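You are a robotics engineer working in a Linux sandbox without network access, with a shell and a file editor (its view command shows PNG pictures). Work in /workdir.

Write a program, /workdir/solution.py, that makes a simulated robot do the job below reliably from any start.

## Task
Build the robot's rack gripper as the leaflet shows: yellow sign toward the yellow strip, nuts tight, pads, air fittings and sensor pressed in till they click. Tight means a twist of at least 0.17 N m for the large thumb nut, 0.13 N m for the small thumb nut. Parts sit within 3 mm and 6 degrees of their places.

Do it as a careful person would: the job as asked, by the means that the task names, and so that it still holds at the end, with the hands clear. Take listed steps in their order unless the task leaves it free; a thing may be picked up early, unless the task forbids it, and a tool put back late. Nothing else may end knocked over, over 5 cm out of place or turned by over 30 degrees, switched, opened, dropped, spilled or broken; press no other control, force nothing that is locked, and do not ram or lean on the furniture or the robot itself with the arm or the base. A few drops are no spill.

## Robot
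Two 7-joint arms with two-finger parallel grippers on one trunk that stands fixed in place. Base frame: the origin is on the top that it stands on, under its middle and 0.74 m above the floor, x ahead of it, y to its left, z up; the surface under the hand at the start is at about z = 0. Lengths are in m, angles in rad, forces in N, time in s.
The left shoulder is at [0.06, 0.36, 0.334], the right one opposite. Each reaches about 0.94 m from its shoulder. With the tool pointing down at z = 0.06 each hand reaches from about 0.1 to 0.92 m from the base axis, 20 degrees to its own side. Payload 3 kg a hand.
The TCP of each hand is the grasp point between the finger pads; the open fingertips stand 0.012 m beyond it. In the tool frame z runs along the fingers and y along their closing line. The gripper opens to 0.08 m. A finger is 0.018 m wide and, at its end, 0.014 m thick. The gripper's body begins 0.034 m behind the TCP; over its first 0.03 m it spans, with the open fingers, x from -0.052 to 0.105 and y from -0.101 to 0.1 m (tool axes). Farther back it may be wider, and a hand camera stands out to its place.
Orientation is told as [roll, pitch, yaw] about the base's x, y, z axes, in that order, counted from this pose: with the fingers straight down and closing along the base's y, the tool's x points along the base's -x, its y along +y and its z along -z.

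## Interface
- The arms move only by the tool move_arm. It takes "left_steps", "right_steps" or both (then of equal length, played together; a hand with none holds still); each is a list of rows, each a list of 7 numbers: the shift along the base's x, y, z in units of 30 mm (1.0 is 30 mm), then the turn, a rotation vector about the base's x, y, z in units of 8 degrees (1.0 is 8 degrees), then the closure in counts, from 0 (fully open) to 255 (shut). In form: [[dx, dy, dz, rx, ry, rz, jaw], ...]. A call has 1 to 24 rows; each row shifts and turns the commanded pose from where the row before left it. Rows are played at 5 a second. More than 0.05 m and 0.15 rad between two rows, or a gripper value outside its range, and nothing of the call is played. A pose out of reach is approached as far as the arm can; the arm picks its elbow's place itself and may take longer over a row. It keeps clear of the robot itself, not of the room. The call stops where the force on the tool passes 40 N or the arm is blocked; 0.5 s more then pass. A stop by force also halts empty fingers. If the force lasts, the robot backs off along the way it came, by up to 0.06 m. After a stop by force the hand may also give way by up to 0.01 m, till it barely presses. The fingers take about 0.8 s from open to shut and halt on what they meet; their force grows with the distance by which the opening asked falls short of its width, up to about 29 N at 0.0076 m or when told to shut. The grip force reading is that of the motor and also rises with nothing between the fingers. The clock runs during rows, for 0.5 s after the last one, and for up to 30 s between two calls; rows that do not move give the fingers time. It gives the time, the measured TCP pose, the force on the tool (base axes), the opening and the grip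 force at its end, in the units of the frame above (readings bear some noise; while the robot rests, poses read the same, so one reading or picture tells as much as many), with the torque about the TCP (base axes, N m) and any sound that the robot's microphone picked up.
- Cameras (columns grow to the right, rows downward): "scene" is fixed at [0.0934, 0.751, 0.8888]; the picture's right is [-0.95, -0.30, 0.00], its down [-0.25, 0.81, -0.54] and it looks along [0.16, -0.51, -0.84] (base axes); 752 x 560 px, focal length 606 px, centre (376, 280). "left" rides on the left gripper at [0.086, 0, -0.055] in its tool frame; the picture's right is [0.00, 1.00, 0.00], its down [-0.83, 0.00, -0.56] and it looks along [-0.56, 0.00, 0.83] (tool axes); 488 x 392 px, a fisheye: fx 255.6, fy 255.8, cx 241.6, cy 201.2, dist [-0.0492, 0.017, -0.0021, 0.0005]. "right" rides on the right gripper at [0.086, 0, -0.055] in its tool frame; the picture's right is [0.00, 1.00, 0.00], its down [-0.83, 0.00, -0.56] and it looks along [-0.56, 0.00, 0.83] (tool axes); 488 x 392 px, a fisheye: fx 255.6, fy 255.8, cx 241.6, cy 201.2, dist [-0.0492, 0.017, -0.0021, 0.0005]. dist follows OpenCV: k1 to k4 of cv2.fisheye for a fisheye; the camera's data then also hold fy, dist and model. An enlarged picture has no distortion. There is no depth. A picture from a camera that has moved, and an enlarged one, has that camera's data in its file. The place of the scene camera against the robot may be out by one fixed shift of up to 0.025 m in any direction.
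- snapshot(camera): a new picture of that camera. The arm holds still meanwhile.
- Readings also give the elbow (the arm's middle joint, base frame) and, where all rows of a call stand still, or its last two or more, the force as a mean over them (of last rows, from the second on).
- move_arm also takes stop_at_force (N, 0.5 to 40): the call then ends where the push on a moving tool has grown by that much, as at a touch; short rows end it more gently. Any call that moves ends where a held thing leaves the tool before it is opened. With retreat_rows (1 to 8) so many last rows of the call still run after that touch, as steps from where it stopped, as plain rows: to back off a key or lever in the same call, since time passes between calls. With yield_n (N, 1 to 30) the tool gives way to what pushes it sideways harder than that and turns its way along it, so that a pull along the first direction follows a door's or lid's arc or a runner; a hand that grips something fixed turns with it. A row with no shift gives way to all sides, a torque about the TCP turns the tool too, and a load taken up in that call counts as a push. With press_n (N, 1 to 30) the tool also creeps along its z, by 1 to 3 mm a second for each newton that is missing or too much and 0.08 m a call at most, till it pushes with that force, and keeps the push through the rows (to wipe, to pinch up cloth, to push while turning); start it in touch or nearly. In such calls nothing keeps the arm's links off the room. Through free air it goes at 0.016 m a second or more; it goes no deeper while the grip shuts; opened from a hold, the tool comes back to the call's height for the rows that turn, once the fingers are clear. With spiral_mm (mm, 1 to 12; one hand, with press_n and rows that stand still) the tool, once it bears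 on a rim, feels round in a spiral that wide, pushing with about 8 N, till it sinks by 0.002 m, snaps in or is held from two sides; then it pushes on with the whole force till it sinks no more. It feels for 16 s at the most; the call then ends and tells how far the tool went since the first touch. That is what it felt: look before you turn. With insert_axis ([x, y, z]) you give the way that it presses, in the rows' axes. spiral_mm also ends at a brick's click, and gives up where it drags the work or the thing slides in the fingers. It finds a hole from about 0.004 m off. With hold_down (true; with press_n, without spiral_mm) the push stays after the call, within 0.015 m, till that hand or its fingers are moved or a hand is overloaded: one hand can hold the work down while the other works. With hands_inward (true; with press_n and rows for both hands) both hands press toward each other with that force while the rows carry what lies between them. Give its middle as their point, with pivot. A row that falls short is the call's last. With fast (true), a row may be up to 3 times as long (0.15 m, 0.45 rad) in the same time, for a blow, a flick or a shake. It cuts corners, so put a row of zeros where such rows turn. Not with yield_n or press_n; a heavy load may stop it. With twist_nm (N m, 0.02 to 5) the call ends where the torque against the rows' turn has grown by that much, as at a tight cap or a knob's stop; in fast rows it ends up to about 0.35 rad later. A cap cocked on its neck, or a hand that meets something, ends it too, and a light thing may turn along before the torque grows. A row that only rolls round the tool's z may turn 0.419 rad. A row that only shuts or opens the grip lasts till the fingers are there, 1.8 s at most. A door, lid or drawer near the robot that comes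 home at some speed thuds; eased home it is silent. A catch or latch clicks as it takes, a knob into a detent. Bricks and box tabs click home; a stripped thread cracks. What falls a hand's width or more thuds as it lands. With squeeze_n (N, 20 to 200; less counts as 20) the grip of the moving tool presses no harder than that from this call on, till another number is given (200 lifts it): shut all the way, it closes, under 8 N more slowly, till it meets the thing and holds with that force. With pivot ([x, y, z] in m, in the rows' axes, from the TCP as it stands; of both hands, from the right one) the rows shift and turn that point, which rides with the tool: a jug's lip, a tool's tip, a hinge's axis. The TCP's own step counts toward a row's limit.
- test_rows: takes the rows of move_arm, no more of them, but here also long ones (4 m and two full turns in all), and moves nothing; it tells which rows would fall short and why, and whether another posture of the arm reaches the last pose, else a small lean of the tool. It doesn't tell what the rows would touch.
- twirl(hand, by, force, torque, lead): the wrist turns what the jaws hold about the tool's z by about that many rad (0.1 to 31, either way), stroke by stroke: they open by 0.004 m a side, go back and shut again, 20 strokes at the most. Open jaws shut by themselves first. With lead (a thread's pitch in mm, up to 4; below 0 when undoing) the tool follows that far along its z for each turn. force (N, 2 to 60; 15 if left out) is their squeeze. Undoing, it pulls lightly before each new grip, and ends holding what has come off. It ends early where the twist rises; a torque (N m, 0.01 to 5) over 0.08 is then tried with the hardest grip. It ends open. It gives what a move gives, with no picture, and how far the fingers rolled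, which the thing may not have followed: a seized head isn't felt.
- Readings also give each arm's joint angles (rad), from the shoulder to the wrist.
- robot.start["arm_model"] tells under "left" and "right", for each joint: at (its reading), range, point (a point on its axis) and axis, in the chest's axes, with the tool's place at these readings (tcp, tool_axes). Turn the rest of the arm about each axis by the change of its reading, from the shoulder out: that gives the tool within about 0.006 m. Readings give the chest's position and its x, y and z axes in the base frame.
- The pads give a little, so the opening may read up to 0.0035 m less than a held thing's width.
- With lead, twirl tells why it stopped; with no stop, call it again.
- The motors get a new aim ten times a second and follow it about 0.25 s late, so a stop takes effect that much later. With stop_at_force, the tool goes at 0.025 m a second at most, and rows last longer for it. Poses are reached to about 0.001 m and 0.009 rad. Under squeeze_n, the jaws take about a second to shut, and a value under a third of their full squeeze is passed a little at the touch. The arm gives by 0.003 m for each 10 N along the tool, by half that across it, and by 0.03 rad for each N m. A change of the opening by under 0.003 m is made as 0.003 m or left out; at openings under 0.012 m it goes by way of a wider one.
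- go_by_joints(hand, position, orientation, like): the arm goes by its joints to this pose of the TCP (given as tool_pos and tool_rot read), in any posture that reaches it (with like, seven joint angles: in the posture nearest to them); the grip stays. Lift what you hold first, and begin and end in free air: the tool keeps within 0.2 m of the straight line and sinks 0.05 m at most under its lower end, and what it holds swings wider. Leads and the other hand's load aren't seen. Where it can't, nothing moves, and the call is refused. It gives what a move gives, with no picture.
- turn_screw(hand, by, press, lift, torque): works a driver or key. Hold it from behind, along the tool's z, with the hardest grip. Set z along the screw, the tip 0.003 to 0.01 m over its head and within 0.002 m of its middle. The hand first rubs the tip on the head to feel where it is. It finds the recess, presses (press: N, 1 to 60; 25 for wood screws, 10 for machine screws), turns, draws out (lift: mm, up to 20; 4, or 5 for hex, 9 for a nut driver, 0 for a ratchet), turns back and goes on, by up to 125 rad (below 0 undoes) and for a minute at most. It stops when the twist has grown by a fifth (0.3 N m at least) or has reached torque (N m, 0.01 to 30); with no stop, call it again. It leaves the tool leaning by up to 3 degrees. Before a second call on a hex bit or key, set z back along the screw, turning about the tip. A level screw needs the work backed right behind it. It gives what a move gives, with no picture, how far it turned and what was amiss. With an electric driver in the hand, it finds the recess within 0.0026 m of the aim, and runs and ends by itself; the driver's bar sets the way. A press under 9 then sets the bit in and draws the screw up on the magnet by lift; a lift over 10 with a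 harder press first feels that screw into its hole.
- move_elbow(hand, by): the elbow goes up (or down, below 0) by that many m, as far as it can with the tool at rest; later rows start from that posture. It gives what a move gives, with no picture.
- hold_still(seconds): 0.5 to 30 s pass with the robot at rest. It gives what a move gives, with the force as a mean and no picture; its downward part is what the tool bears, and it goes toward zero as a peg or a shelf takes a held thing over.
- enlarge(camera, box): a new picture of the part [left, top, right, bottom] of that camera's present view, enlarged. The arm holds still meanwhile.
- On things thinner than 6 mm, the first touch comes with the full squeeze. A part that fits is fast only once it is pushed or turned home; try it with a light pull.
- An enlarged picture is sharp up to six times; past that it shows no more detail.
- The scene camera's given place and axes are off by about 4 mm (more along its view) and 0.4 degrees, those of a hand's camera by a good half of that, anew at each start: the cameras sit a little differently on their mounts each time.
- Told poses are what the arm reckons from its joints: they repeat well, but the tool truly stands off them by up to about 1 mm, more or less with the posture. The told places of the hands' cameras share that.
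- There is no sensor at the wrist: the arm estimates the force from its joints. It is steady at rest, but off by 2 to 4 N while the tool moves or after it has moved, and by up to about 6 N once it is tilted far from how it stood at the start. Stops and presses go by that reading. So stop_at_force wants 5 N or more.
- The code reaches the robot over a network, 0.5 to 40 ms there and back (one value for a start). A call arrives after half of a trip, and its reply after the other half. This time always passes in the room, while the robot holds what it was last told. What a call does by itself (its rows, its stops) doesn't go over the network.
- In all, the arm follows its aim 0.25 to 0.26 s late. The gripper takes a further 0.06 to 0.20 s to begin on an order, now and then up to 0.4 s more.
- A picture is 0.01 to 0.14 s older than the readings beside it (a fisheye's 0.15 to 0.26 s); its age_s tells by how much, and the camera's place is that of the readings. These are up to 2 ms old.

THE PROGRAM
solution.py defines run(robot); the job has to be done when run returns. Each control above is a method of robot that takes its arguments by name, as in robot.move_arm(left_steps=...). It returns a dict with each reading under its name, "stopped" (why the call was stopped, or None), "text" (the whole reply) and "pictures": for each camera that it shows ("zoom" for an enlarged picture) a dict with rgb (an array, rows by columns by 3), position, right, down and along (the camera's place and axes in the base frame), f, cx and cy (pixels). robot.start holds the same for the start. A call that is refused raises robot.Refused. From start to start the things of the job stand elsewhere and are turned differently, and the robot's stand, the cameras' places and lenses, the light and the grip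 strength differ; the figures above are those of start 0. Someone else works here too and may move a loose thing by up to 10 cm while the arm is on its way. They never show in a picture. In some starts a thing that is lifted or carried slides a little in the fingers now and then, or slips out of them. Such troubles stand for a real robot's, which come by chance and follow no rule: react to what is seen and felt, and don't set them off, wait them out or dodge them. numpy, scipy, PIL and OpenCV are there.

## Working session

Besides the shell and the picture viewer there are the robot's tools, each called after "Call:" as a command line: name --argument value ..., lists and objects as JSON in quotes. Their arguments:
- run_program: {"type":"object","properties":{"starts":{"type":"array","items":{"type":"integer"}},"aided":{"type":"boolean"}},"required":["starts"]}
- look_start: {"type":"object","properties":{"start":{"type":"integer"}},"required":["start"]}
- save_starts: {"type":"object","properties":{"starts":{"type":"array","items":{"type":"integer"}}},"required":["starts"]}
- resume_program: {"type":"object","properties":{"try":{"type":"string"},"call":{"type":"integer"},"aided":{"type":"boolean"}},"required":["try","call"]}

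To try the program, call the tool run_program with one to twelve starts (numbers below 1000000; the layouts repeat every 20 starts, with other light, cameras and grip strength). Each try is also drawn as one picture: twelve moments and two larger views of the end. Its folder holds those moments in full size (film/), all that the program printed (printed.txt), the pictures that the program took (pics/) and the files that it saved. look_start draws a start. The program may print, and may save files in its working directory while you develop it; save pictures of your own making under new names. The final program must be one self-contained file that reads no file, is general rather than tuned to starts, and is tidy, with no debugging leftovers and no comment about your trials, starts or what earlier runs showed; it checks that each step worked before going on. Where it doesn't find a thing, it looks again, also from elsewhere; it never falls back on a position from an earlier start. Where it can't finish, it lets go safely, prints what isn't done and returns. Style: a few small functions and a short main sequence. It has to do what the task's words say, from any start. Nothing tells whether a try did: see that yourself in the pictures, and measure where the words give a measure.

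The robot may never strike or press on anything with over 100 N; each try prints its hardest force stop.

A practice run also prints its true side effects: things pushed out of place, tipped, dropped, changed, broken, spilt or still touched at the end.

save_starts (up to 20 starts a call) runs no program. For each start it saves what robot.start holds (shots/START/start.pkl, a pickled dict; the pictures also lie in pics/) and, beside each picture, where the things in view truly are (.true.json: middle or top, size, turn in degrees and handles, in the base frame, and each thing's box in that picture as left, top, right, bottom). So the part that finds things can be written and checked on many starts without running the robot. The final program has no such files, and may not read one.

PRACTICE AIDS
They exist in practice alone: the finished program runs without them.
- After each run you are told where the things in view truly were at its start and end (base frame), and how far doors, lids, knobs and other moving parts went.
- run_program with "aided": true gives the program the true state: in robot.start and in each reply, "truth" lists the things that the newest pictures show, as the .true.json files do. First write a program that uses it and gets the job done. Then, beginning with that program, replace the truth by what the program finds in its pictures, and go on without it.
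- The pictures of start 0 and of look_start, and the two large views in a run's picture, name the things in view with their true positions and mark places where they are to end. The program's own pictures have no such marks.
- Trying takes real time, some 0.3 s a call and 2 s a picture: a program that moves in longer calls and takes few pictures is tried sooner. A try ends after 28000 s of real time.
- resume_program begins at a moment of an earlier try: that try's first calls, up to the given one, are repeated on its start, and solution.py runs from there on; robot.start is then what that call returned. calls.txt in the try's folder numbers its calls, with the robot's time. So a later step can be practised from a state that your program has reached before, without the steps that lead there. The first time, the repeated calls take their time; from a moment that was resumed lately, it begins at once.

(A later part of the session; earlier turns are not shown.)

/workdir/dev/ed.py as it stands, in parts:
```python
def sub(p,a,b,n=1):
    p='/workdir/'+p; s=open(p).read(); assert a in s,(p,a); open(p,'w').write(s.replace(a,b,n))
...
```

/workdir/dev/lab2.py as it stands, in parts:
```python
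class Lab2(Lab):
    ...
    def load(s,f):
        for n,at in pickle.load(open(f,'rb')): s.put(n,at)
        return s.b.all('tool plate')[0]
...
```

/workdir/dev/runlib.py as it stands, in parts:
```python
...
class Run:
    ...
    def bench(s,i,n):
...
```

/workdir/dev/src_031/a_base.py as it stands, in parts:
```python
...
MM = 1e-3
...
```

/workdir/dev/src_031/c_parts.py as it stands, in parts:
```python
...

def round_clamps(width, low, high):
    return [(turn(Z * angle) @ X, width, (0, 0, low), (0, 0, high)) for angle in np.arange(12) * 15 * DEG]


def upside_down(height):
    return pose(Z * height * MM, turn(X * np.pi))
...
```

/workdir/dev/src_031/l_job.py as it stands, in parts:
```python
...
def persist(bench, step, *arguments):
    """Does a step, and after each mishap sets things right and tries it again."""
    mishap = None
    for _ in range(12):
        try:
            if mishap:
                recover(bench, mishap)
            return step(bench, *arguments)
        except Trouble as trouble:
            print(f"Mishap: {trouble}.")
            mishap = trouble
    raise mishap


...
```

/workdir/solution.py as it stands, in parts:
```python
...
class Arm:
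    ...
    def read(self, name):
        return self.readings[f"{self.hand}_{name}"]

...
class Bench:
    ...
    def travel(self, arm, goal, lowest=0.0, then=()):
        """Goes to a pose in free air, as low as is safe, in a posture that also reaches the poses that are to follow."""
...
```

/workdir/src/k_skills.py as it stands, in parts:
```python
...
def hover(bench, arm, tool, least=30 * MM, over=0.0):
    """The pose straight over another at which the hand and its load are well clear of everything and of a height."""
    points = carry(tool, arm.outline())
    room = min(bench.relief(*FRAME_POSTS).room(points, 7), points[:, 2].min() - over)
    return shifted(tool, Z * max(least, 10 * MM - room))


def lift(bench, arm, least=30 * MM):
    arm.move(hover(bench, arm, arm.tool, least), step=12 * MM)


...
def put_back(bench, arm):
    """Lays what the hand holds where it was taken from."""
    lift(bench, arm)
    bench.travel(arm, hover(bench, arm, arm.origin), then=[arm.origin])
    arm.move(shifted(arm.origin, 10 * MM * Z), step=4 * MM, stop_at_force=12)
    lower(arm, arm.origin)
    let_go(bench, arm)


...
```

```bash
cd /workdir && cat src/a_base.py src/b_shape.py src/d_kin.py; sed -n 1,50p src/c_parts.py
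```

```text
"""Builds the rack gripper: finds each part with the hand cameras, turns it over if need be, and fits it."""
from collections import namedtuple
from contextlib import suppress
from copy import copy
from functools import cached_property, lru_cache
from itertools import product, repeat
from operator import attrgetter

import cv2
import numpy as np
from scipy.spatial import ConvexHull
from scipy.spatial.transform import Rotation

MM = 1e-3
DEG = np.pi / 180
X, Y, Z = np.eye(3)
HANDS = ("left", "right")


class Trouble(Exception):
    """A step did not go as planned; it may be tried again."""


class Blocked(Trouble):
    """The arm met something that it didn't know of."""


class Missing(Trouble):
    def __init__(self, thing, what="isn't where it should be"):
        super().__init__(f"the {thing.kind.name} {what}")
        self.thing = thing


# ---------------------------------------------------------------- poses

def turn(vector):
    return Rotation.from_rotvec(vector).as_matrix()


def pose(position=(0, 0, 0), rotation=np.eye(3)):
    position, rotation = np.asarray(position, float), np.asarray(rotation, float)
    out = np.zeros(np.broadcast_shapes(position.shape[:-1], rotation.shape[:-2]) + (4, 4))
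    out[..., :3, :3], out[..., :3, 3], out[..., 3, 3] = rotation, position, 1
    return out


def flat(x, y, z=0.0, yaw=0.0):
    return pose((x, y, z), turn(Z * yaw))


def inverse(at):
    back = np.swapaxes(at[..., :3, :3], -1, -2)
    return pose(-(back @ at[..., :3, 3:])[..., 0], back)


def carry(at, points):
    return np.asarray(points) @ np.swapaxes(at[..., :3, :3], -1, -2) + (
        at[..., None, :3, 3] if at.ndim > 2 else at[:3, 3])


def shifted(at, shift):
    return pose(at[..., :3, 3] + shift, at[..., :3, :3])


def norm(vectors):
    return np.linalg.norm(vectors, axis=-1)


def unit(vectors):
    return vectors / np.maximum(norm(vectors), 1e-12)[..., None]


def dot(a, b):
    return (a * b).sum(-1)


def turn_between(start, end):
    return Rotation.from_matrix(end[..., :3, :3] @ np.swapaxes(start[..., :3, :3], -1, -2)).as_rotvec()


def aligning(start, end):
    """The smallest rotation that takes one unit vector to another."""
    axis = np.cross(start, end)
    if norm(axis) < 1e-9:
        axis = np.cross(start, X if abs(start[0]) < 0.9 else Y)
    return turn(unit(axis) * np.arccos(np.clip(start @ end, -1, 1)))


def heading(vector):
    return np.arctan2(vector[..., 1], vector[..., 0])


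def levelled(at, z):
    """The upright pose at this height that has the same place and heading."""
    return flat(at[0, 3], at[1, 3], z, heading(at[:, 0]))


def wrap(angle):
    return (angle + np.pi) % (2 * np.pi) - np.pi


def grid(*axes):
    return np.stack(np.meshgrid(*axes, indexing="ij"), -1).reshape(-1, len(axes))


# ---------------------------------------------------------------- shapes (drawn in mm, kept in m)

HUES = {"red": (6, 10), "orange": (23, 9), "brass": (43, 13), "yellow": (48, 13), "green": (122, 28),
        "teal": (168, 20), "blue": (225, 25)}
TINTS = [*HUES, "black"]
SKETCH = 56
SMALL = 40 * MM


def block(xs, ys, zs, bevel=0.0):
    """The corners of a box whose edges are rounded off by the bevel."""
    inner = grid(*[(low + bevel, high - bevel) for low, high in (xs, ys, zs)])
    if not bevel:
        return inner
    steps = np.array([step for step in grid(*[(0, 0.5, 1)] * 3) if step.max() == 1])
    outward = np.sign(inner - inner.mean(0))
    return (inner[:, None] + bevel * outward[:, None] * unit(steps)).reshape(-1, 3)


def circle(radius, z, at=(0, 0), sides=32):
    angles = np.arange(sides) * 2 * np.pi / sides
    return np.stack([at[0] + radius * np.cos(angles), at[1] + radius * np.sin(angles), np.full(sides, z)], 1)


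def lathe(profile, at=(0, 0), sides=32):
    return np.concatenate([circle(radius, z, at, sides) for radius, z in profile])


def oblong(xs, ys, z):
    return grid(xs, ys, [z])[[0, 2, 3, 1]]


def along_lines(starts, ends, spacing):
    """Evenly spread points on some line pieces: the points, their piece and the length that each stands for."""
    lengths = norm(ends - starts)
    counts = np.maximum(1, np.round(lengths / spacing)).astype(int)
    piece = np.repeat(np.arange(len(counts)), counts)
    share = (np.arange(len(piece)) - np.repeat(np.cumsum(counts) - counts, counts) + 0.5) / counts[piece]
    return starts[piece] + share[:, None] * (ends - starts)[piece], piece, (lengths / counts)[piece]


class Shape:
    """Convex solids of some colour, and outlines drawn on their top (+1) or bottom (-1) faces.
    Edges lower than shade are lost in the thing's own shadow."""

    def __init__(self, solids, outlines=(), spacing=1.0, shade=-np.inf):
        self.solids, self.recipe = [corners * MM for _, corners in solids], (solids, outlines)
        self.planes, lines, skins, tints = [], [], [], []
        for colour, corners in solids:
            hull = ConvexHull(corners * MM)
            self.planes.append(np.unique(hull.equations.round(6), axis=0))
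            lines.append(self.hull_lines(hull))
            skins.append(self.hull_skin(hull, 2 * spacing * MM))
            tints += [TINTS.index(colour) if colour in TINTS else -1] * len(skins[-1])
        for side, corners in outlines:
            normals = np.tile(side * Z, (len(corners), 1))
            lines.append(np.stack([corners * MM, np.roll(corners, 1, 0) * MM, normals, normals], 1))
        self.cover = [corners * MM for _, corners in outlines] + [
            solid for solid in self.solids if np.ptp(solid[:, 2]) > 0.03 or np.ptp(solid, axis=0).max() < 0.15]
        lines, skin = np.concatenate(lines), np.concatenate(skins)
        points, piece, lengths = along_lines(lines[:, 0], lines[:, 1], spacing * MM)
        bare = (self.distance(points) > -0.05 * MM) & (points[:, 2] > shade * MM)
        self.edge, self.length, lines = points[bare], lengths[bare], lines[piece[bare]]
        self.tangent, self.faces = unit(lines[:, 1] - lines[:, 0]), lines[:, 2:]
        cosine = dot(lines[:, 2], lines[:, 3])
        self.drawn = cosine > 1 - 1e-9
        self.sharp = self.drawn | (cosine < np.cos(50 * DEG))
        bare = self.distance(skin[:, :3] + 0.2 * MM * skin[:, 3:]) > 0
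        self.skin, self.normal, self.tint = skin[bare, :3], skin[bare, 3:], np.array(tints)[bare]
        self.patch = spacing ** 2 * MM
        corners = np.concatenate(self.solids)
        self.corners = corners[ConvexHull(corners).vertices]
        self.middle = (corners.min(0) + corners.max(0)) / 2
        self.radius = norm(corners - self.middle).max()
        points = np.concatenate([self.edge[self.sharp], self.skin])
        self.cloud = points[np.unique(np.round(points / (2 * spacing * MM)), axis=0, return_index=True)[1]]

    @staticmethod
    def hull_lines(hull):
        face, corner = np.nonzero(hull.neighbors > np.arange(len(hull.neighbors))[:, None])
        ends = [hull.points[hull.simplices[face, (corner + step) % 3]] for step in (1, 2)]
        lines = np.stack([*ends, hull.equations[face, :3], hull.equations[hull.neighbors[face, corner], :3]], 1)
        return lines[dot(lines[:, 2], lines[:, 3]) < np.cos(DEG)]

    @staticmethod
    def hull_skin(hull, spacing):
        triangles = hull.points[hull.simplices]
        areas = np.cumsum(norm(np.cross(triangles[:, 1] - triangles[:, 0], triangles[:, 2] - triangles[:, 0])))
        count = int(areas[-1] / 2 / spacing ** 2) + 1
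        face = np.searchsorted(areas, (np.arange(count) + 0.5) / count * areas[-1])
        weights = np.random.default_rng(0).dirichlet((1, 1, 1), count)
        return np.hstack([(weights[:, :, None] * triangles[face]).sum(1), hull.equations[face, :3]])

    def distance(self, points):
        """About how far the points lie outside the shape (below 0: inside)."""
        return np.min([(points @ planes[:, :3].T + planes[:, 3]).max(-1) for planes in self.planes], axis=0)

    def hides(self, points, eye, margin=-0.1 * MM):
        hidden = np.zeros(len(points), bool)
        for planes in self.planes:
            near = points @ planes[:, :3].T + planes[:, 3] - margin
            slope = planes[:, :3] @ eye + planes[:, 3] - margin - near
            crossing = -near / np.where(abs(slope) < 1e-12, 1e-12, slope)
            enter = np.where(slope < 0, crossing, 0).max(1, initial=0)
            hidden |= enter < np.where(slope >= 0, crossing, 1).min(1, initial=1)
        return hidden

    def edges_from(self, eye):
        """The numbers of the edge points that an eye at this place of the shape's frame sees; no outline seen edge on."""
        facing = dot(self.faces, unit(eye - self.edge)[:, None]) > 0.3 * self.drawn[:, None]
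        shown = np.nonzero(np.where(self.sharp, facing.any(1), facing[:, 0] != facing[:, 1]))[0]
        return shown[~self.hides(self.edge[shown], eye)]

    def tinted_from(self, eye):
        """The numbers of the coloured points that the eye sees."""
        shown = np.nonzero((self.tint >= 0) & (dot(self.normal, unit(eye - self.skin)) > 0.25))[0]
        return shown[~self.hides(self.skin[shown], eye)]

    @lru_cache(maxsize=None)
    def sketch(self, direction):
        """A fair sample of what is seen from a direction: points, tangents, tints (-1 on edges) and their weight."""
        toward = unit(np.array(direction, float) + 1e-3)
        edges, skin = self.edges_from(self.middle + 0.3 * toward), self.tinted_from(self.middle + 0.3 * toward)
        weights = np.cumsum(np.concatenate([self.length[edges] * norm(np.cross(self.tangent[edges], toward)),
                                            self.patch * self.normal[skin] @ toward]))
        chosen = np.searchsorted(weights, (np.arange(SKETCH) + 0.5) / SKETCH * weights[-1])
        table = np.vstack([np.column_stack([self.edge[edges], self.tangent[edges], np.full(len(edges), -1)]),
                           np.column_stack([self.skin[skin], self.normal[skin], self.tint[skin]])])[chosen]
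        return np.column_stack([table, np.full(SKETCH, weights[-1] / SKETCH)])


# ---------------------------------------------------------------- arm kinematics

DOWN = np.diag([-1.0, 1.0, -1.0])


def angle_about(axis, start, end):
    return np.arctan2(dot(np.cross(start, end), axis), dot(start, end) - dot(start, axis) * dot(end, axis))


def two_angles(first, second, start, end, branch):
    """Angles about two crossing axes, the second applied first, that take one vector to another (nan if none do)."""
    cosine, across = first @ second, np.cross(first, second)
    a = (cosine * dot(start, second) - dot(end, first)) / (cosine ** 2 - 1)
    b = (cosine * dot(end, first) - dot(start, second)) / (cosine ** 2 - 1)
    rest = (dot(start, start) - a * a - b * b - 2 * a * b * cosine) / (across @ across)
    c = branch * np.sqrt(np.where(rest > 0, rest, np.nan))
    middle = a[..., None] * first + b[..., None] * second + c[..., None] * across
    return angle_about(first, middle, end), angle_about(second, start, middle)


class Kinematics:
    """All the postures in which one arm reaches a pose, and how comfortable they are."""

    def __init__(self, model, chest):
        self.rest, self.range = np.array(model["at"]), np.array(model["range"])
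        self.points, self.axes = np.array(model["point"]) + chest, unit(np.array(model["axis"]))
        self.tool = pose(np.array(model["tcp"]) + chest, np.array(model["tool_axes"]).T)
        self.shoulder = self.points[0]

    def joint(self, index, angle):
        skew, angle = np.cross(np.eye(3), self.axes[index]), np.asarray(angle)[..., None, None]
        rotation = np.eye(3) + np.sin(angle) * skew + (1 - np.cos(angle)) * (skew @ skew)
        return pose(self.points[index] - rotation @ self.points[index], rotation)

    def skeleton(self, joints):
        """Upper arm end, elbow, wrist and tool pose at these joint angles."""
        at, marks = np.eye(4), []
        for index in range(7):
            at = at @ self.joint(index, joints[..., index] - self.rest[index])
            if index in (2, 3, 4):
                marks.append(at[..., :3, :3] @ self.points[index] + at[..., :3, 3])
        return (*marks, at @ self.tool)

    def postures(self, goal):
        last = np.linspace(*self.range[6], 80) - self.rest[6]
        chain = goal @ inverse(self.tool) @ self.joint(6, -last)
        wrist, axis = self.points[4], self.axes[3]
        seen = carry(inverse(chain), [self.shoulder])[:, 0] - wrist
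        fore, upper = wrist - self.points[3], self.shoulder - self.points[3]
        cosine = (fore @ fore + upper @ upper - dot(seen, seen)) / (2 * norm(fore) * norm(upper))
        straight = angle_about(axis, fore, upper)
        bend = straight - np.sign(straight) * np.arccos(np.where(abs(cosine) < 1, cosine, np.nan))
        elbow = self.joint(3, bend)
        wanted = carry(inverse(elbow), [self.shoulder])[:, 0] - wrist
        found = []
        for flip in (1, -1):
            fifth, sixth = two_angles(self.axes[4], self.axes[5], seen, wanted, flip)
            rest = (chain @ inverse(elbow @ self.joint(4, fifth) @ self.joint(5, sixth)))[:, :3, :3]
            for over in (1, -1):
                first, second = two_angles(self.axes[0], self.axes[1], self.axes[2], rest @ self.axes[2], over)
                left = inverse(self.joint(0, first) @ self.joint(1, second))[:, :3, :3] @ rest
                third = angle_about(self.axes[2], self.axes[1], left @ self.axes[1])
                found.append(np.stack([first, second, third, bend, fifth, sixth, last], -1))
        middle = self.range.mean(1)
        joints = wrap(np.concatenate(found) + self.rest - middle) + middle
        return joints[self.slack(joints) > 0]

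    def slack(self, joints):
        return np.minimum(joints - self.range[:, 0], self.range[:, 1] - joints).min(-1)

    def strain(self, goal):
        """How near the easiest posture for a pose comes to the joints' ends, the table, and the robot's own parts."""
        joints = self.postures(goal)
        joints = joints[(self.slack(joints) > 0.06) & (abs(joints[:, 4]) < 2)]
        if not len(joints):
            return np.inf
        _, elbow, wrist, _ = self.skeleton(joints)
        hand = carry(goal, [(0, 0, -0.2), (0, 0.1, -0.1), (0, -0.1, -0.1), (0.1, 0, -0.07)])
        limb = np.concatenate([np.linspace(elbow, wrist, 6), np.tile(hand[0], (1, len(joints), 1))])[..., :2]
        lacks = (4 * (0.52 - elbow[:, 2]), 20 * (0.12 - wrist[:, 2]), 20 * (0.15 - norm(limb).min(0)),
                 30 * (0.26 - norm(limb - self.shoulder[:2] * (1, -1)).min(0)),
                 20 * (0.2 - norm((hand - self.shoulder)[:, :2]).min()), 2 * (abs(joints[:, 4]) - 1) * (joints[:, 3] > 2.6))
        bends = 12 * np.maximum(0.35 - self.slack(joints), 0) ** 2 + 0.1 * joints[:, 2] ** 2 + 0.12 * joints[:, 4] ** 2
        return (bends + sum(np.maximum(lack, 0) for lack in lacks)).min()


# ---------------------------------------------------------------- the things of the job

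SOCKETS = {"green": (-46, 47), "red": (46, 47), "orange": (46, -47)}
SIDES = (-1, 1)


def stud(radius, low, high, at):
    return "metal", lathe([(radius, low), (radius, high - 0.9), (radius - 0.9, high)], at, 16)


def nut_shape(colour, boss, head, height, bore):
    crown = lathe([(head - 1, 5), (head, 6), (head, height - 1), (head - 1, height)])
    return Shape([(colour, lathe([(boss, 0), (boss, 5)])), (colour, crown)],
                 [(1, circle(bore, height)), (1, circle(head - 1, height)), (-1, circle(bore, 0))])


def fitting_shape(colour):
    return Shape([("brass", lathe([(2.2, 0), (3, 1.5), (3, 9)], sides=24)), ("metal", lathe([(6.5, 9), (6.5, 17)])),
                  (colour, lathe([(6.2, 17), (6.2, 29)])), (colour, lathe([(6.9, 29), (6.9, 35)]))],
                 [(1, circle(2.2, 35))])


PLATE = Shape(
    [("grey", block((-88, 88), (-94, 88), (0, 8.1), 1.5)), ("metal", lathe([(80, 8.1), (80, 23.3), (79, 24.3)], sides=64))]
    + [(colour, lathe([(8.5, 24.3), (8.5, 34.3)], at)) for colour, at in SOCKETS.items()]
    + [stud(3, 24.3, 51, (58 * side, 0)) for side in SIDES] + [("yellow", block((-75.3, 75.3), (-92.3, -83.2), (7, 8.4)))],
    [(1, oblong((-24, 24), (-73, -59), 24.3))] + [(1, circle(3.3, 34.3, at)) for at in SOCKETS.values()], 2)
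ADAPTER = Shape([("blue", block((-72.9, 72.9), (-24.9, 24.9), (0, 7.8)))],
                [(face, circle(3.7, 3.9 + 3.9 * face, (58 * side, 0))) for side in SIDES for face in SIDES], 1.5)
BODY = Shape(
    [("grey", block((-22, 22), (-50, 50), (0, 34), 2)), ("metal", block((-69.8, 69.8), (-19.7, 19.7), (0, 5.8)))]
    + [("metal", block((-10.7, 10.7), sorted((11.3 * side, 48.6 * side)), (34, 39.7))) for side in SIDES]
    + [stud(2.5, 39.7, 59, (0, 20 * side)) for side in SIDES] + [stud(2, 39.7, 46, (0, 35 * side)) for side in SIDES]
    + [("yellow", block((12.5, 19.5), (-43, -13), (33, 34.3)))],
    [(1, circle(3.8, 5.8, (58 * side, 0))) for side in SIDES], 1.5)
FINGER = Shape(
    [("metal", block((-10, 10), (-23, 17), (0, 8))),
     ("metal", np.vstack([block((-10, 10), (17, 23), (0, 43.5)), oblong((-9.7, 9.7), (18.1, 21.9), 47)]))],
    [(side, circle(radius, 4 + 4 * side, (0, y))) for radius, y in ((3.1, -15), (2.5, 0)) for side in SIDES])
LARGE_NUT = nut_shape("black", 7.2, 12.2, 18, 3.25)
SMALL_NUT = nut_shape("brass", 6.5, 9.6, 16, 2.7)
PAD = Shape([("red", block((-13.3, 13.3), (-6.25, 6.25), (0, 19.9)))], [(-1, oblong((-10.4, 10.4), (-3.3, 3.3), 0))])
RED_FITTING, GREEN_FITTING = fitting_shape("red"), fitting_shape("green")
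SENSOR = Shape([("metal", lathe([(2.2, 0), (3, 1.5), (3, 9)], sides=24)), ("metal", lathe([(6.05, 9), (6.05, 39)])),
                ("orange", lathe([(6.55, 39), (6.55, 53.5), (6.1, 54.55), (5, 55)]))])
PARTS_BOARD = Shape(
    [("grey", block((-109.6, 109.6), (-114.6, 114.6), (0, 11))), ("grey", block((-85, 85), (80, 104), (11, 24)))],
    [(1, oblong((-100, -20), (-112, -102.6), 11))] + [(1, circle(3.2, 24, (x, 92))) for x in (-60, 0)], 3, 10)
```

```bash
cd /workdir && cat > /tmp/e2.py <<'E'
exec(open('/workdir/dev/ed.py').read())
sub('src/k_skills.py','''    """Lays what the hand holds where it was taken from."""
    lift(bench, arm)
    bench.travel(arm, hover(bench, arm, arm.origin), then=[arm.origin])
''','''    """Lays what the hand holds where it was taken from. It may hang anyhow, so it is carried high."""
    lift(bench, arm)
    bench.travel(arm, hover(bench, arm, arm.origin, 60 * MM), 0.15, [arm.origin])
''')
sub('src/a_base.py','''        self.thing = thing

''','''        self.thing = thing


MISHAPS = (Trouble, ValueError)  # a search or a fit with nothing to go by ends in a ValueError

''')
sub('src/l_job.py','''        except Trouble as trouble:
            print(f"Mishap''','''        except MISHAPS as trouble:
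            print(f"Mishap''')
sub('src/l_job.py','''    except Trouble as trouble:
        left =''','''    except MISHAPS as trouble:
        left =''')
sub('src/l_job.py','''    except Trouble as trouble:
        print(f"The hands''','''    except MISHAPS as trouble:
        print(f"The hands''')
sub('src/c_parts.py','''3, 10)



def round_clamps''','''3, 10)


def round_clamps''')
E
python /tmp/e2.py && dev/build.sh && cat dev/build.sh && python - <<'E'
import ast,re
src=open('/workdir/solution.py').read(); t=ast.parse(src)
names=[]
for n in ast.walk(t):
    if isinstance(n,(ast.FunctionDef,ast.ClassDef)): names.append(n.name)
    if isinstance(n,(ast.Import,ast.ImportFrom)): names+= [a.asname or a.name for a in n.names]
for n in t.body:
    if isinstance(n,ast.Assign):
        for x in ast.walk(n.targets[0]):
            if isinstance(x,ast.Name): names.append(x.id)
print('unused',[n for n in set(names) if len(re.findall(r'\b'+re.escape(n)+r'\b',src))<2])
from collections import Counter
top=[n.name for n in t.body if isinstance(n,(ast.FunctionDef,ast.ClassDef))]
print('dups',[k for k,v in Counter(top).items() if v>1])
print(len(src.split('\n')), max(map(len,src.split('\n'))), len(re.findall(r'\n\n\n\n',src)), [w for w in ('open(','truth','pickle','imwrite') if w in src])
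E
OPENBLAS_NUM_THREADS=1 python -c "import solution"
```

```text
Traceback (most recent call last):
  File "/tmp/e2.py", line 26, in <module>
    sub('src/c_parts.py','''3, 10)
    ~~~^^^^^^^^^^^^^^^^^^^^^^^^^^^
    
    
    ...<4 lines>...
    
    
    def round_clamps''')
    ^^^^^^^^^^^^^^^^^^^^
  File "<string>", line 2, in sub
AssertionError: ('/workdir/src/c_parts.py', '3, 10)\n\n\n\ndef round_clamps')
```

```bash
cd /workdir && cat > dev/lint.py <<'E'
import ast,re
src=open('/workdir/solution.py').read(); t=ast.parse(src)
names=[]
for n in ast.walk(t):
    if isinstance(n,(ast.FunctionDef,ast.ClassDef)): names.append(n.name)
    if isinstance(n,(ast.Import,ast.ImportFrom)): names+= [a.asname or a.name for a in n.names]
for n in t.body:
    if isinstance(n,ast.Assign):
        for x in ast.walk(n.targets[0]):
            if isinstance(x,ast.Name): names.append(x.id)
print('unused',[n for n in set(names) if len(re.findall(r'\b'+re.escape(n)+r'\b',src))<2])
from collections import Counter
top=[n.name for n in t.body if isinstance(n,(ast.FunctionDef,ast.ClassDef))]+[x.id for n in t.body if isinstance(n,ast.Assign) for x in ast.walk(n.targets[0]) if isinstance(x,ast.Name)]
print('dups',[k for k,v in Counter(top).items() if v>1])
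print(len(src.split('\n')), max(map(len,src.split('\n'))), len(re.findall(r'\n\n\n\n',src)), [w for w in ('open(','truth','pickle','imwrite') if w in src])
E
dev/build.sh && cat dev/build.sh && python dev/lint.py; grep -n "MISHAPS" solution.py; grep -n -B3 -A3 "^def round_clamps" solution.py; OPENBLAS_NUM_THREADS=1 python -c "import solution"
```

```text
1918 solution.py
#!/bin/sh
# build.sh [extra files...] : src/*.py (or $SRC) + extras -> solution.py
cd /workdir
cat ${SRC:-src/*.py} "$@" > solution.py && python3 -m py_compile solution.py && wc -l solution.py
unused ['run']
dups []
1919 138 1 []
34:MISHAPS = (Trouble, ValueError)  # a search or a fit with nothing to go by ends in a ValueError
1864:        except MISHAPS as trouble:
1912:    except MISHAPS as trouble:
1917:    except MISHAPS as trouble:
296-                   [(1, oblong((-90, -9.5), (-112, -102.6), 11))], 3, 10)
297-
298-
299:def round_clamps(width, low, high):
300-    return [(turn(Z * angle) @ X, width, (0, 0, low), (0, 0, high)) for angle in np.arange(12) * 15 * DEG]
301-
302-
```

```bash
cd /workdir && python - <<'E'
import re,glob
s=open('solution.py').read()
i=s.index('\n\n\n\n'); print(repr(s[i-80:i+80]))
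for f in sorted(glob.glob('src/*.py')):
    t=open(f).read(); u=re.sub(r'\n{4,}','\n\n\n',t).rstrip('\n')+'\n'
    if u!=t: open(f,'w').write(u); print('fixed',f)
E
dev/build.sh && python dev/lint.py && awk 'length>130' solution.py | wc -l && cp solution.py dev/final_032.py
```

```text
']\n        return np.column_stack([table, np.full(SKETCH, weights[-1] / SKETCH)])\n\n\n\n# ---------------------------------------------------------------- the thing'
fixed src/a_base.py
fixed src/b_shape.py
1916 solution.py
unused ['run']
dups []
1917 138 0 []
4
```

Call:
run_program --starts '[200,201,202,203,204]'

```text
start 200: the program ran to its end; ended at 2182 s after 1374 calls; force stops 0; side effects: none; picture: runs/032_start200/film.png
truly, at the start (base frame, m): tool plate middle [0.38, 0.195, 0.026], turned -83.0 degrees; adapter plate middle [0.4, 0.431, 0.022], turned -107.0 degrees; gripper body middle [0.299, 0.533, 0.041], turned -117.0 degrees; gripper finger middle [0.386, 0.028, 0.035], turned 116.0 degrees; gripper finger middle [0.406, -0.03, 0.035], turned -159.0 degrees; large thumb nut middle [0.223, -0.042, 0.009], turned 169.0 degrees; small thumb nut middle [0.29, -0.175, 0.008], turned 178.0 degrees; finger pad middle [0.389, -0.106, 0.018], turned -30.0 degrees; large thumb nut middle [0.216, 0.004, 0.009], turned 10.0 degrees; small thumb nut middle [0.22, -0.176, 0.008], turned -134.0 degrees; finger pad middle [0.435, -0.144, 0.018], turned 179.0 degrees; green air fitting middle [0.421, -0.226, 0.007], turned 132.0 degrees; red air fitting middle [0.334, -0.112, 0.018], turned 168.0 degrees; rack sensor middle [0.444, -0.1, 0.043], turned -90.0 degrees; gripper leaflet middle [0.643, 0.116, 0.133], turned -91.0 degrees; finger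 parts board middle [0.352, -0.04, 0.012], turned -90.0 degrees
truly, at the end (base frame, m): tool plate middle [0.377, 0.195, 0.026], turned -84.0 degrees; adapter plate middle [0.381, 0.195, 0.028], turned 96.0 degrees; gripper body middle [0.381, 0.195, 0.061], turned -85.0 degrees; gripper finger middle [0.415, 0.199, 0.095], turned -85.0 degrees; gripper finger middle [0.346, 0.192, 0.095], turned 96.0 degrees; large thumb nut middle [0.375, 0.253, 0.047], turned -133.0 degrees; small thumb nut middle [0.361, 0.194, 0.088], turned 58.0 degrees; finger pad middle [0.326, 0.19, 0.113], turned 96.0 degrees; small thumb nut middle [0.401, 0.197, 0.088], turned 110.0 degrees; finger pad middle [0.435, 0.201, 0.113], turned -85.0 degrees; green air fitting middle [0.423, 0.246, 0.043], turned -31.0 degrees; rack sensor middle [0.338, 0.145, 0.053], turned -177.0 degrees
The rack gripper is built.

start 201: the program ran to its end; ended at 9400 s after 4824 calls; force stops 0; side effects: pad1 is still touched; picture: runs/032_start201/film.png
truly, at the start (base frame, m): tool plate middle [0.367, 0.16, 0.026], turned -86.0 degrees; adapter plate middle [0.412, 0.407, 0.022], turned -88.0 degrees; gripper body middle [0.248, 0.41, 0.041], turned -171.0 degrees; gripper finger middle [0.36, 0.014, 0.035], turned 154.0 degrees; gripper finger middle [0.399, -0.085, 0.035], turned -14.0 degrees; large thumb nut middle [0.189, -0.007, 0.009], turned -84.0 degrees; small thumb nut middle [0.314, -0.131, 0.019], turned -115.0 degrees; finger pad middle [0.398, -0.171, 0.018], turned -146.0 degrees; large thumb nut middle [0.298, 0.034, 0.009], turned 159.0 degrees; small thumb nut middle [0.202, -0.179, 0.008], turned -140.0 degrees; finger pad middle [0.431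, 0.017, 0.018], turned 112.0 degrees; green air fitting middle [0.526, -0.186, 0.007], turned -21.0 degrees; red air fitting middle [0.422, -0.216, 0.007], turned -106.0 degrees; rack sensor middle [0.444, -0.15, 0.043], turned -90.0 degrees; gripper leaflet middle [0.652, 0.151, 0.133], turned -89.0 degrees; finger parts board middle [0.352, -0.09, 0.012], turned -90.0 degrees
truly, at the end (base frame, m): tool plate middle [0.365, 0.159, 0.026], turned -87.0 degrees; adapter plate middle [0.368, 0.159, 0.028], turned 94.0 degrees; gripper body middle [0.369, 0.159, 0.061], turned -87.0 degrees; gripper finger middle [0.404, 0.161, 0.095], turned -87.0 degrees; gripper finger middle [0.333, 0.157, 0.095], turned 94.0 degrees; large thumb nut middle [0.372, 0.101, 0.047], turned -171.0 degrees; small thumb nut middle [0.349, 0.158, 0.088], turned -118.0 degrees; finger pad middle [0.313, 0.155, 0.113], turned -87.0 degrees; large thumb nut middle [0.365, 0.217, 0.047], turned 124.0 degrees; small thumb nut middle [0.389, 0.16, 0.088], turned 88.0 degrees; finger pad middle [0.261, -0.672, 0.407], turned -45.0 degrees; green air fitting middle [0.412, 0.208, 0.043], turned -124.0 degrees; rack sensor middle [0.324, 0.11, 0.053], turned 113.0 degrees; teal scrub top middle [0.484, 0.729, 0.041], its own corners (two of the hem, then the upper outer ends) [[0.37, 0.736, 0.002], [0.501, 0.754, 0.001], [0.384, 0.628, 0.006], [0.413, 0.799, 0.001]], the middle of its top edge [0.617, 0.702, 0.003], 13% lying open
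Mishap: the gripper body slipped out of the hand.
Mishap: the finger pad isn't where it should be.
Mishap: the finger pad isn't where it should be.
Mishap: the finger pad isn't where it should be.
Mishap: the finger pad isn't where it should be.
Mishap: the finger pad isn't where it should be.
Mishap: the finger pad isn't where it should be.
Mishap: the finger pad isn't where it should be.
Mishap: the finger pad isn't where it should be.
Mishap: the finger pad isn't where it should be.
Mishap: the finger pad isn't where it should be.
Mishap: the finger pad isn't where it should be.
Mishap: the finger pad isn't where it should be.
The rack gripper isn't finished, as the finger pad isn't where it should be. Still to be fitted: finger pad.

start 202: the program ran to its end; ended at 2520 s after 1607 calls; force stops 0; side effects: none; picture: runs/032_start202/film.png
truly, at the start (base frame, m): tool plate middle [0.307, 0.193, 0.026], turned -83.0 degrees; adapter plate middle [0.435, 0.473, 0.022], turned -77.0 degrees; gripper body middle [0.312, 0.503, 0.041], turned -159.0 degrees; gripper finger middle [0.397, -0.038, 0.035], turned -171.0 degrees; gripper finger middle [0.512, 0.036, 0.01], turned -148.0 degrees; large thumb nut middle [0.32, -0.051, 0.02], turned 167.0 degrees; small thumb nut middle [0.196, -0.066, 0.008], turned 66.0 degrees; finger pad middle [0.443, -0.16, 0.013], turned 33.0 degrees; large thumb nut middle [0.185, 0.047, 0.009], turned -75.0 degrees; small thumb nut middle [0.264, -0.196, 0.009], turned 43.0 degrees; finger pad middle [0.406, -0.098, 0.018], turned 32.0 degrees; green air fitting middle [0.363, 0.014, 0.018], turned -170.0 degrees; red air fitting middle [0.373, -0.207, 0.007], turned -89.0 degrees; rack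 sensor middle [0.444, -0.1, 0.043], turned -90.0 degrees; gripper leaflet middle [0.644, 0.239, 0.133], turned -89.0 degrees; finger parts board middle [0.352, -0.04, 0.012], turned -90.0 degrees
truly, at the end (base frame, m): tool plate middle [0.306, 0.193, 0.026], turned -83.0 degrees; adapter plate middle [0.31, 0.193, 0.028], turned -83.0 degrees; gripper body middle [0.309, 0.193, 0.061], turned -83.0 degrees; gripper finger middle [0.275, 0.188, 0.095], turned 98.0 degrees; gripper finger middle [0.344, 0.197, 0.095], turned -84.0 degrees; large thumb nut middle [0.302, 0.251, 0.047], turned -83.0 degrees; small thumb nut middle [0.289, 0.19, 0.088], turned -18.0 degrees; finger pad middle [0.364, 0.199, 0.113], turned -83.0 degrees; large thumb nut middle [0.316, 0.136, 0.047], turned -153.0 degrees; small thumb nut middle [0.329, 0.195, 0.088], turned -16.0 degrees; finger pad middle [0.255, 0.185, 0.113], turned 97.0 degrees; green air fitting middle [0.351, 0.245, 0.043], turned -74.0 degrees; red air fitting middle [0.362, 0.153, 0.043], turned 45.0 degrees; rack sensor middle [0.268, 0.142, 0.053], turned -46.0 degrees
Mishap: the gripper body can't be reached as it lies.
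Mishap: the large thumb nut isn't where it should be.
The rack gripper is built.

start 203: the program ran to its end; ended at 2150 s after 1339 calls; force stops 0; side effects: none; picture: runs/032_start203/film.png
truly, at the start (base frame, m): tool plate middle [0.322, 0.153, 0.026], turned -90.0 degrees; adapter plate middle [0.395, 0.385, 0.022], turned -93.0 degrees; gripper body middle [0.272, 0.484, 0.041], turned 139.0 degrees; gripper finger middle [0.287, 0.052, 0.022], turned -81.0 degrees; gripper finger middle [0.395, 0.013, 0.035], turned 89.0 degrees; large thumb nut middle [0.229, 0.006, 0.02], turned -31.0 degrees; small thumb nut middle [0.216, -0.183, 0.019], turned -176.0 degrees; finger pad middle [0.392, -0.214, 0.01], turned 16.0 degrees; large thumb nut middle [0.14, 0.056, 0.009], turned 32.0 degrees; small thumb nut middle [0.146, -0.188, 0.008], turned -139.0 degrees; finger pad middle [0.311, -0.049, 0.018], turned 18.0 degrees; green air fitting middle [0.294, -0.127, 0.018], turned 139.0 degrees; red air fitting middle [0.36, -0.062, 0.018], turned -64.0 degrees; rack sensor middle [0.404, -0.144, 0.043], turned -89.0 degrees; gripper leaflet middle [0.577, 0.117, 0.133], turned -94.0 degrees; finger parts board middle [0.311, -0.085, 0.012], turned -89.0 degrees
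truly, at the end (base frame, m): tool plate middle [0.322, 0.152, 0.026], turned -91.0 degrees; adapter plate middle [0.326, 0.153, 0.028], turned 89.0 degrees; gripper body middle [0.325, 0.153, 0.061], turned -91.0 degrees; gripper finger middle [0.36, 0.152, 0.095], turned -91.0 degrees; gripper finger middle [0.29, 0.153, 0.095], turned 89.0 degrees; large thumb nut middle [0.326, 0.21, 0.047], turned -96.0 degrees; small thumb nut middle [0.305, 0.153, 0.088], turned 92.0 degrees; finger pad middle [0.38, 0.151, 0.113], turned 89.0 degrees; large thumb nut middle [0.324, 0.094, 0.047], turned -158.0 degrees; small thumb nut middle [0.345, 0.152, 0.088], turned 53.0 degrees; finger pad middle [0.27, 0.153, 0.113], turned 89.0 degrees; green air fitting middle [0.372, 0.198, 0.043], turned -71.0 degrees; red air fitting middle [0.372, 0.106, 0.043], turned 23.0 degrees; rack sensor middle [0.278, 0.107, 0.053], turned 161.0 degrees; teal scrub top middle [0.434, 0.729, 0.041], its own corners (two of the hem, then the upper outer ends) [[0.32, 0.736, 0.002], [0.451, 0.754, 0.001], [0.334, 0.628, 0.006], [0.363, 0.799, 0.001]], the middle of its top edge [0.567, 0.702, 0.003], 13% lying open
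The rack gripper is built.

start 204: the program ran to its end; ended at 2249 s after 1450 calls; force stops 0; side effects: none; picture: runs/032_start204/film.png
truly, at the start (base frame, m): tool plate middle [0.33, 0.191, 0.026], turned 90.0 degrees; adapter plate middle [0.418, 0.465, 0.022], turned -96.0 degrees; gripper body middle [0.267, 0.535, 0.041], turned 107.0 degrees; gripper finger middle [0.395, -0.106, 0.035], turned 94.0 degrees; gripper finger middle [0.366, 0.055, 0.035], turned -93.0 degrees; large thumb nut middle [0.299, -0.003, 0.02], turned 93.0 degrees; small thumb nut middle [0.213, -0.093, 0.008], turned 22.0 degrees; finger pad middle [0.373, -0.026, 0.018], turned 17.0 degrees; large thumb nut middle [0.199, 0.159, 0.009], turned 36.0 degrees; small thumb nut middle [0.249, -0.192, 0.008], turned -22.0 degrees; finger pad middle [0.455, 0.086, 0.01], turned -170.0 degrees; green air fitting middle [0.402, -0.217, 0.007], turned 80.0 degrees; red air fitting middle [0.421, -0.002, 0.018], turned 105.0 degrees; rack sensor middle [0.444, -0.1, 0.043], turned -90.0 degrees; gripper leaflet middle [0.63, 0.122, 0.133], turned -80.0 degrees; finger parts board middle [0.352, -0.04, 0.012], turned -90.0 degrees
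truly, at the end (base frame, m): tool plate middle [0.328, 0.19, 0.026], turned 89.0 degrees; adapter plate middle [0.326, 0.19, 0.028], turned 89.0 degrees; gripper body middle [0.325, 0.19, 0.061], turned 89.0 degrees; gripper finger middle [0.29, 0.19, 0.095], turned 88.0 degrees; gripper finger middle [0.36, 0.189, 0.095], turned -92.0 degrees; large thumb nut middle [0.324, 0.132, 0.047], turned 77.0 degrees; small thumb nut middle [0.345, 0.189, 0.088], turned -14.0 degrees; finger pad middle [0.38, 0.188, 0.113], turned -92.0 degrees; large thumb nut middle [0.326, 0.248, 0.047], turned -129.0 degrees; small thumb nut middle [0.305, 0.19, 0.088], turned -65.0 degrees; finger pad middle [0.27, 0.191, 0.113], turned -92.0 degrees; green air fitting middle [0.277, 0.145, 0.043], turned -119.0 degrees; red air fitting middle [0.279, 0.237, 0.043], turned 134.0 degrees; rack sensor middle [0.373, 0.235, 0.053], turned -2.0 degrees
Mishap: the red air fitting isn't where it should be.
The rack gripper is built.
```

```bash
cd /workdir && head -c 600 runs/032_start201/calls.txt; echo; wc -l runs/032_start201/calls.txt; ls runs/032_start201/pics | wc -l; ls runs/032_start201; cat runs/032_start201/printed.txt | head -5; ls -l --time-style=full-iso runs/032_start20*/film.png | cut -c30-
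```

```text
1 0.2 s test_rows
2 5.4 s move_arm
3 5.4 s test_rows
4 8.4 s move_arm
5 8.4 s enlarge
6 8.5 s test_rows
7 11.8 s move_arm
8 11.8 s enlarge
9 11.9 s test_rows
10 13.8 s move_arm
11 13.9 s enlarge
12 14.0 s test_rows
13 20.1 s move_arm
14 21.4 s move_arm
15 21.5 s test_rows
16 24.4 s move_arm
17 24.5 s enlarge
18 45.2 s test_rows
19 47.9 s move_arm
20 48.0 s enlarge
21 48.0 s test_rows
22 53.4 s move_arm
23 55.3 s move_arm
24 55.3 s enlarge
25 55.4 s test_rows
26 60.5 s move_arm
27 60.6 s enlarge
28 60.6 s test_rows
29 65.8 s move_arm
30 65.8 s enlarge
31 70.3 s test_rows
32 75.2 s move_arm
33 7
4824 runs/032_start201/calls.txt
2270
calls.txt
film
film.png
pics
printed.txt
solution.py
Mishap: the gripper body slipped out of the hand.
Mishap: the finger pad isn't where it should be.
Mishap: the finger pad isn't where it should be.
Mishap: the finger pad isn't where it should be.
Mishap: the finger pad isn't where it should be.
126 1970-01-01 00:00:00.000000000 +0000 runs/032_start200/film.png
232 1970-01-01 00:00:00.000000000 +0000 runs/032_start201/film.png
750 1970-01-01 00:00:00.000000000 +0000 runs/032_start202/film.png
093 1970-01-01 00:00:00.000000000 +0000 runs/032_start203/film.png
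606 1970-01-01 00:00:00.000000000 +0000 runs/032_start204/film.png
```

View /workdir/runs/032_start201/film.png

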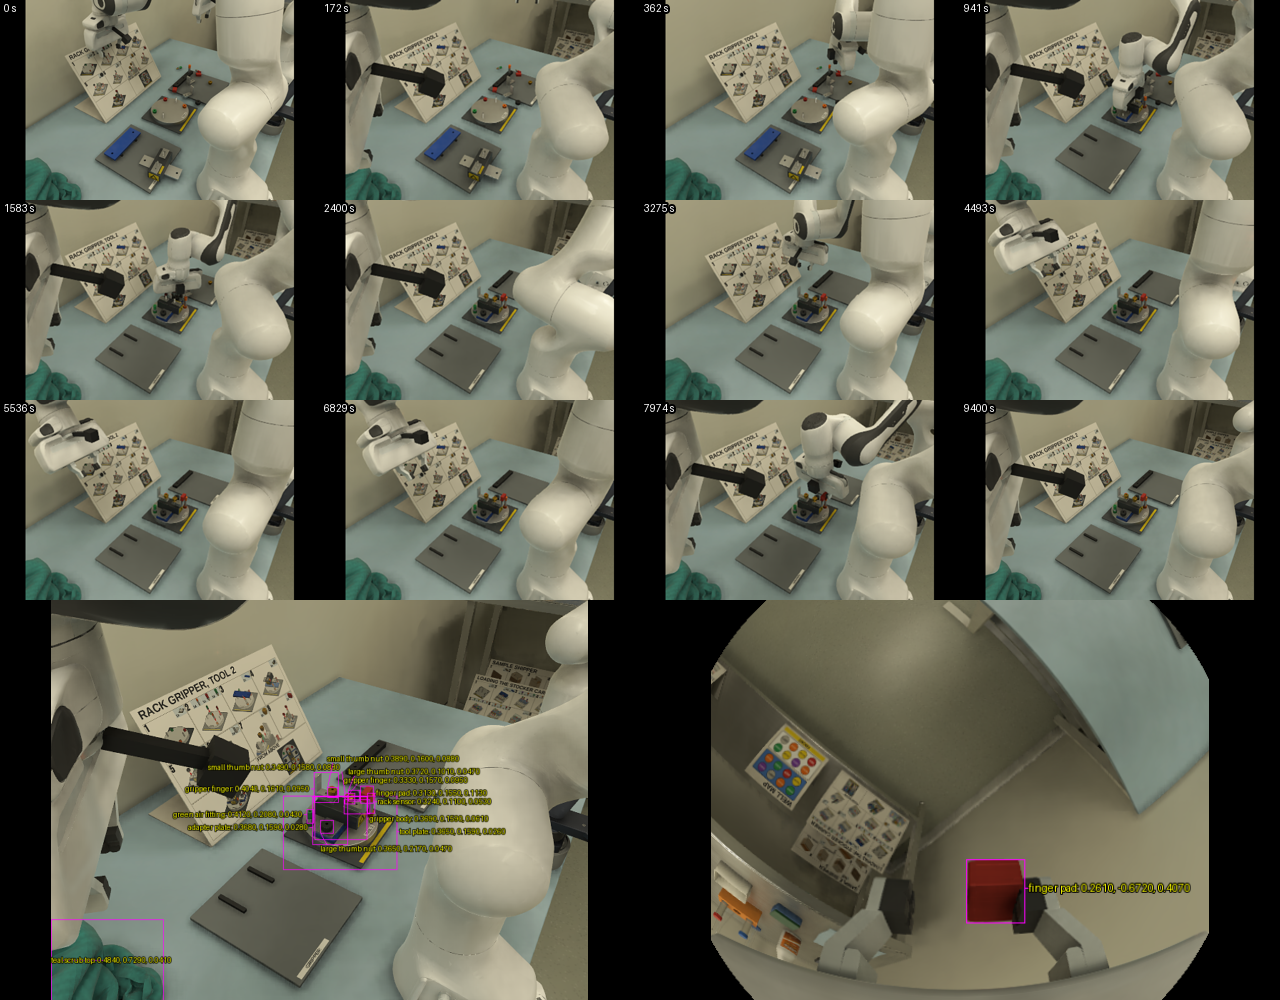

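```bash
cd /workdir && grep -h "next_move.*finger pad" runs/0[23]*/trace.txt | grep -oE " w[0-9]+/" | sort | uniq -c; grep -H "next_move.*finger pad.* w20/" runs/0[23]*/trace.txt | cut -c1-190; awk '$4=="enlarge"{n++; if($2>2150 && $2<2520) print n, $0}' runs/032_start201/calls.txt | tr '\n' ';'; ls runs/032_start201/pics | sed -n '290,296p'
```

```text
     47  w12/
     11  w20/
     66  w27/
      1  w29/
runs/024_start1/trace.txt:== next_move cpu 1.5 finger pad left cost 5.78 w20/30 pick [431.4  19.1  26.5] y-68 t[-1  0] place [580.  480.   14.8] y-30 t[0 0]
runs/025_start1/trace.txt:== next_move cpu 4.7 finger pad right cost 2.61 w20/36 pick [ 398.7 -168.9   24.8] y34 t[0 0] place [ 500.  -300.    13.3] y-90 t[0 0]
runs/025_start1/trace.txt:== next_move cpu 0.9 finger pad right cost 2.32 w20/36 pick [431.5  18.9  25.1] y-67 t[-1  0] place [ 420.  -320.    13.3] y-90 t[0 0]
runs/025_start12/trace.txt:== next_move cpu 3.8 finger pad right cost 2.90 w20/30 pick [ 442.4 -168.    19.7] y-126 t[-10  12] place [ 420.4 -240.6   14.7] y120 t[ 0 -5]
runs/026_start2/trace.txt:== next_move cpu 6.4 finger pad right cost 2.50 w20/30 pick [406.  -98.2  24.2] y-148 t[ 0 -1] place [ 540.  -100.    13.3] y-150 t[0 0]
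runs/026_start6/trace.txt:== next_move cpu 7.0 finger pad right cost 3.47 w20/30 pick [389.7  86.3  25.6] y-122 t[-1 -1] place [ 425.1 -242.9   18.9] y-30 t[ 0 25]
runs/026_start7/trace.txt:== next_move cpu 2.3 finger pad right cost 2.31 w20/36 pick [403.2 -96.4  25. ] y179 t[0 0] place [ 420.  -260.    13.3] y-60 t[0 0]
runs/026_start9/trace.txt:== next_move cpu 1.1 finger pad right cost 2.27 w20/36 pick [411.3 -91.7  24.8] y-6 t[-1  0] place [ 420.  -260.    13.3] y-60 t[0 0]
runs/027_start13/trace.txt:== next_move cpu 1.3 finger pad right cost 2.49 w20/36 pick [414.4  59.5  24.5] y140 t[-1  1] place [ 420.  -260.    13.3] y-60 t[0 0]
runs/030_start15/trace.txt:== next_move cpu 1.1 finger pad right cost 3.26 w20/36 pick [ 344.3 -262.2   23.6] y-133 t[-18   9] place [ 421.5 -359.2   16.1] y-150 t[  0 -10]
runs/031_start16/trace.txt:== next_move cpu 3.7 finger pad right cost 2.33 w20/36 pick [395.7 -67.1  25.7] y154 t[-1  0] place [ 420.  -240.    14.8] y-60 t[0 0]
144 1385 2227.7 s enlarge;145 1386 2229.1 s enlarge;146 1397 2254.2 s enlarge;147 1403 2262.7 s enlarge;148 1406 2266.9 s enlarge;149 1416 2279.5 s enlarge;150 1423 2289.4 s enlarge;151 1426 2294.1 s enlarge;152 1428 2297.3 s enlarge;153 1430 2301.2 s enlarge;154 1444 2323.6 s enlarge;155 1451 2333.5 s enlarge;156 1455 2342.3 s enlarge;157 1466 2355.5 s enlarge;158 1473 2362.9 s enlarge;159 1476 2367.4 s enlarge;160 1479 2372.6 s enlarge;161 1482 2377.8 s enlarge;162 1486 2388.5 s enlarge;163 1489 2391.9 s enlarge;164 1492 2394.0 s enlarge;165 1498 2403.9 s enlarge;166 1502 2443.0 s enlarge;167 1505 2445.4 s enlarge;168 1508 2450.7 s enlarge;169 1511 2455.9 s enlarge;170 1514 2460.2 s enlarge;171 1518 2468.1 s enlarge;172 1521 2473.3 s enlarge;173 1524 2478.5 s enlarge;174 1528 2489.9 s enlarge;175 1531 2492.3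 s enlarge;176 1534 2497.5 s enlarge;177 1537 2502.8 s enlarge;178 1540 2507.1 s enlarge;179 1544 2514.5 s enlarge;180 1547 2519.8 s enlarge;1742_zoom.png
1745_zoom.json
1745_zoom.png
1748_zoom.json
1748_zoom.png
1752_zoom.json
1752_zoom.png
```

```bash
cd /workdir && python - <<'E'
import cv2, numpy as np, json
ims=[]
for c in (1416,1423,1426,1430,1444,1451,1455,1466,1473,1476,1486,1492):
    im=cv2.resize(cv2.imread(f'runs/032_start201/pics/{c}_zoom.png'),(300,300)); j=json.load(open(f'runs/032_start201/pics/{c}_zoom.json'))
    cv2.putText(im,f"{c} {np.round(j['position'],2)}",(3,14),0,0.42,(0,255,255)); ims.append(im)
cv2.imwrite('/tmp/m.png',np.vstack([np.hstack(ims[i:i+4]) for i in (0,4,8)]))
E
```

```text
[ WARN:0@0.012] global loadsave.cpp:275 findDecoder imread_('runs/032_start201/pics/1416_zoom.png'): can't open/read file: check file path/integrity
Traceback (most recent call last):
  File "<stdin>", line 4, in <module>
cv2.error: OpenCV(4.12.0) /io/opencv/modules/imgproc/src/resize.cpp:4208: error: (-215:Assertion failed) !ssize.empty() in function 'resize'
```

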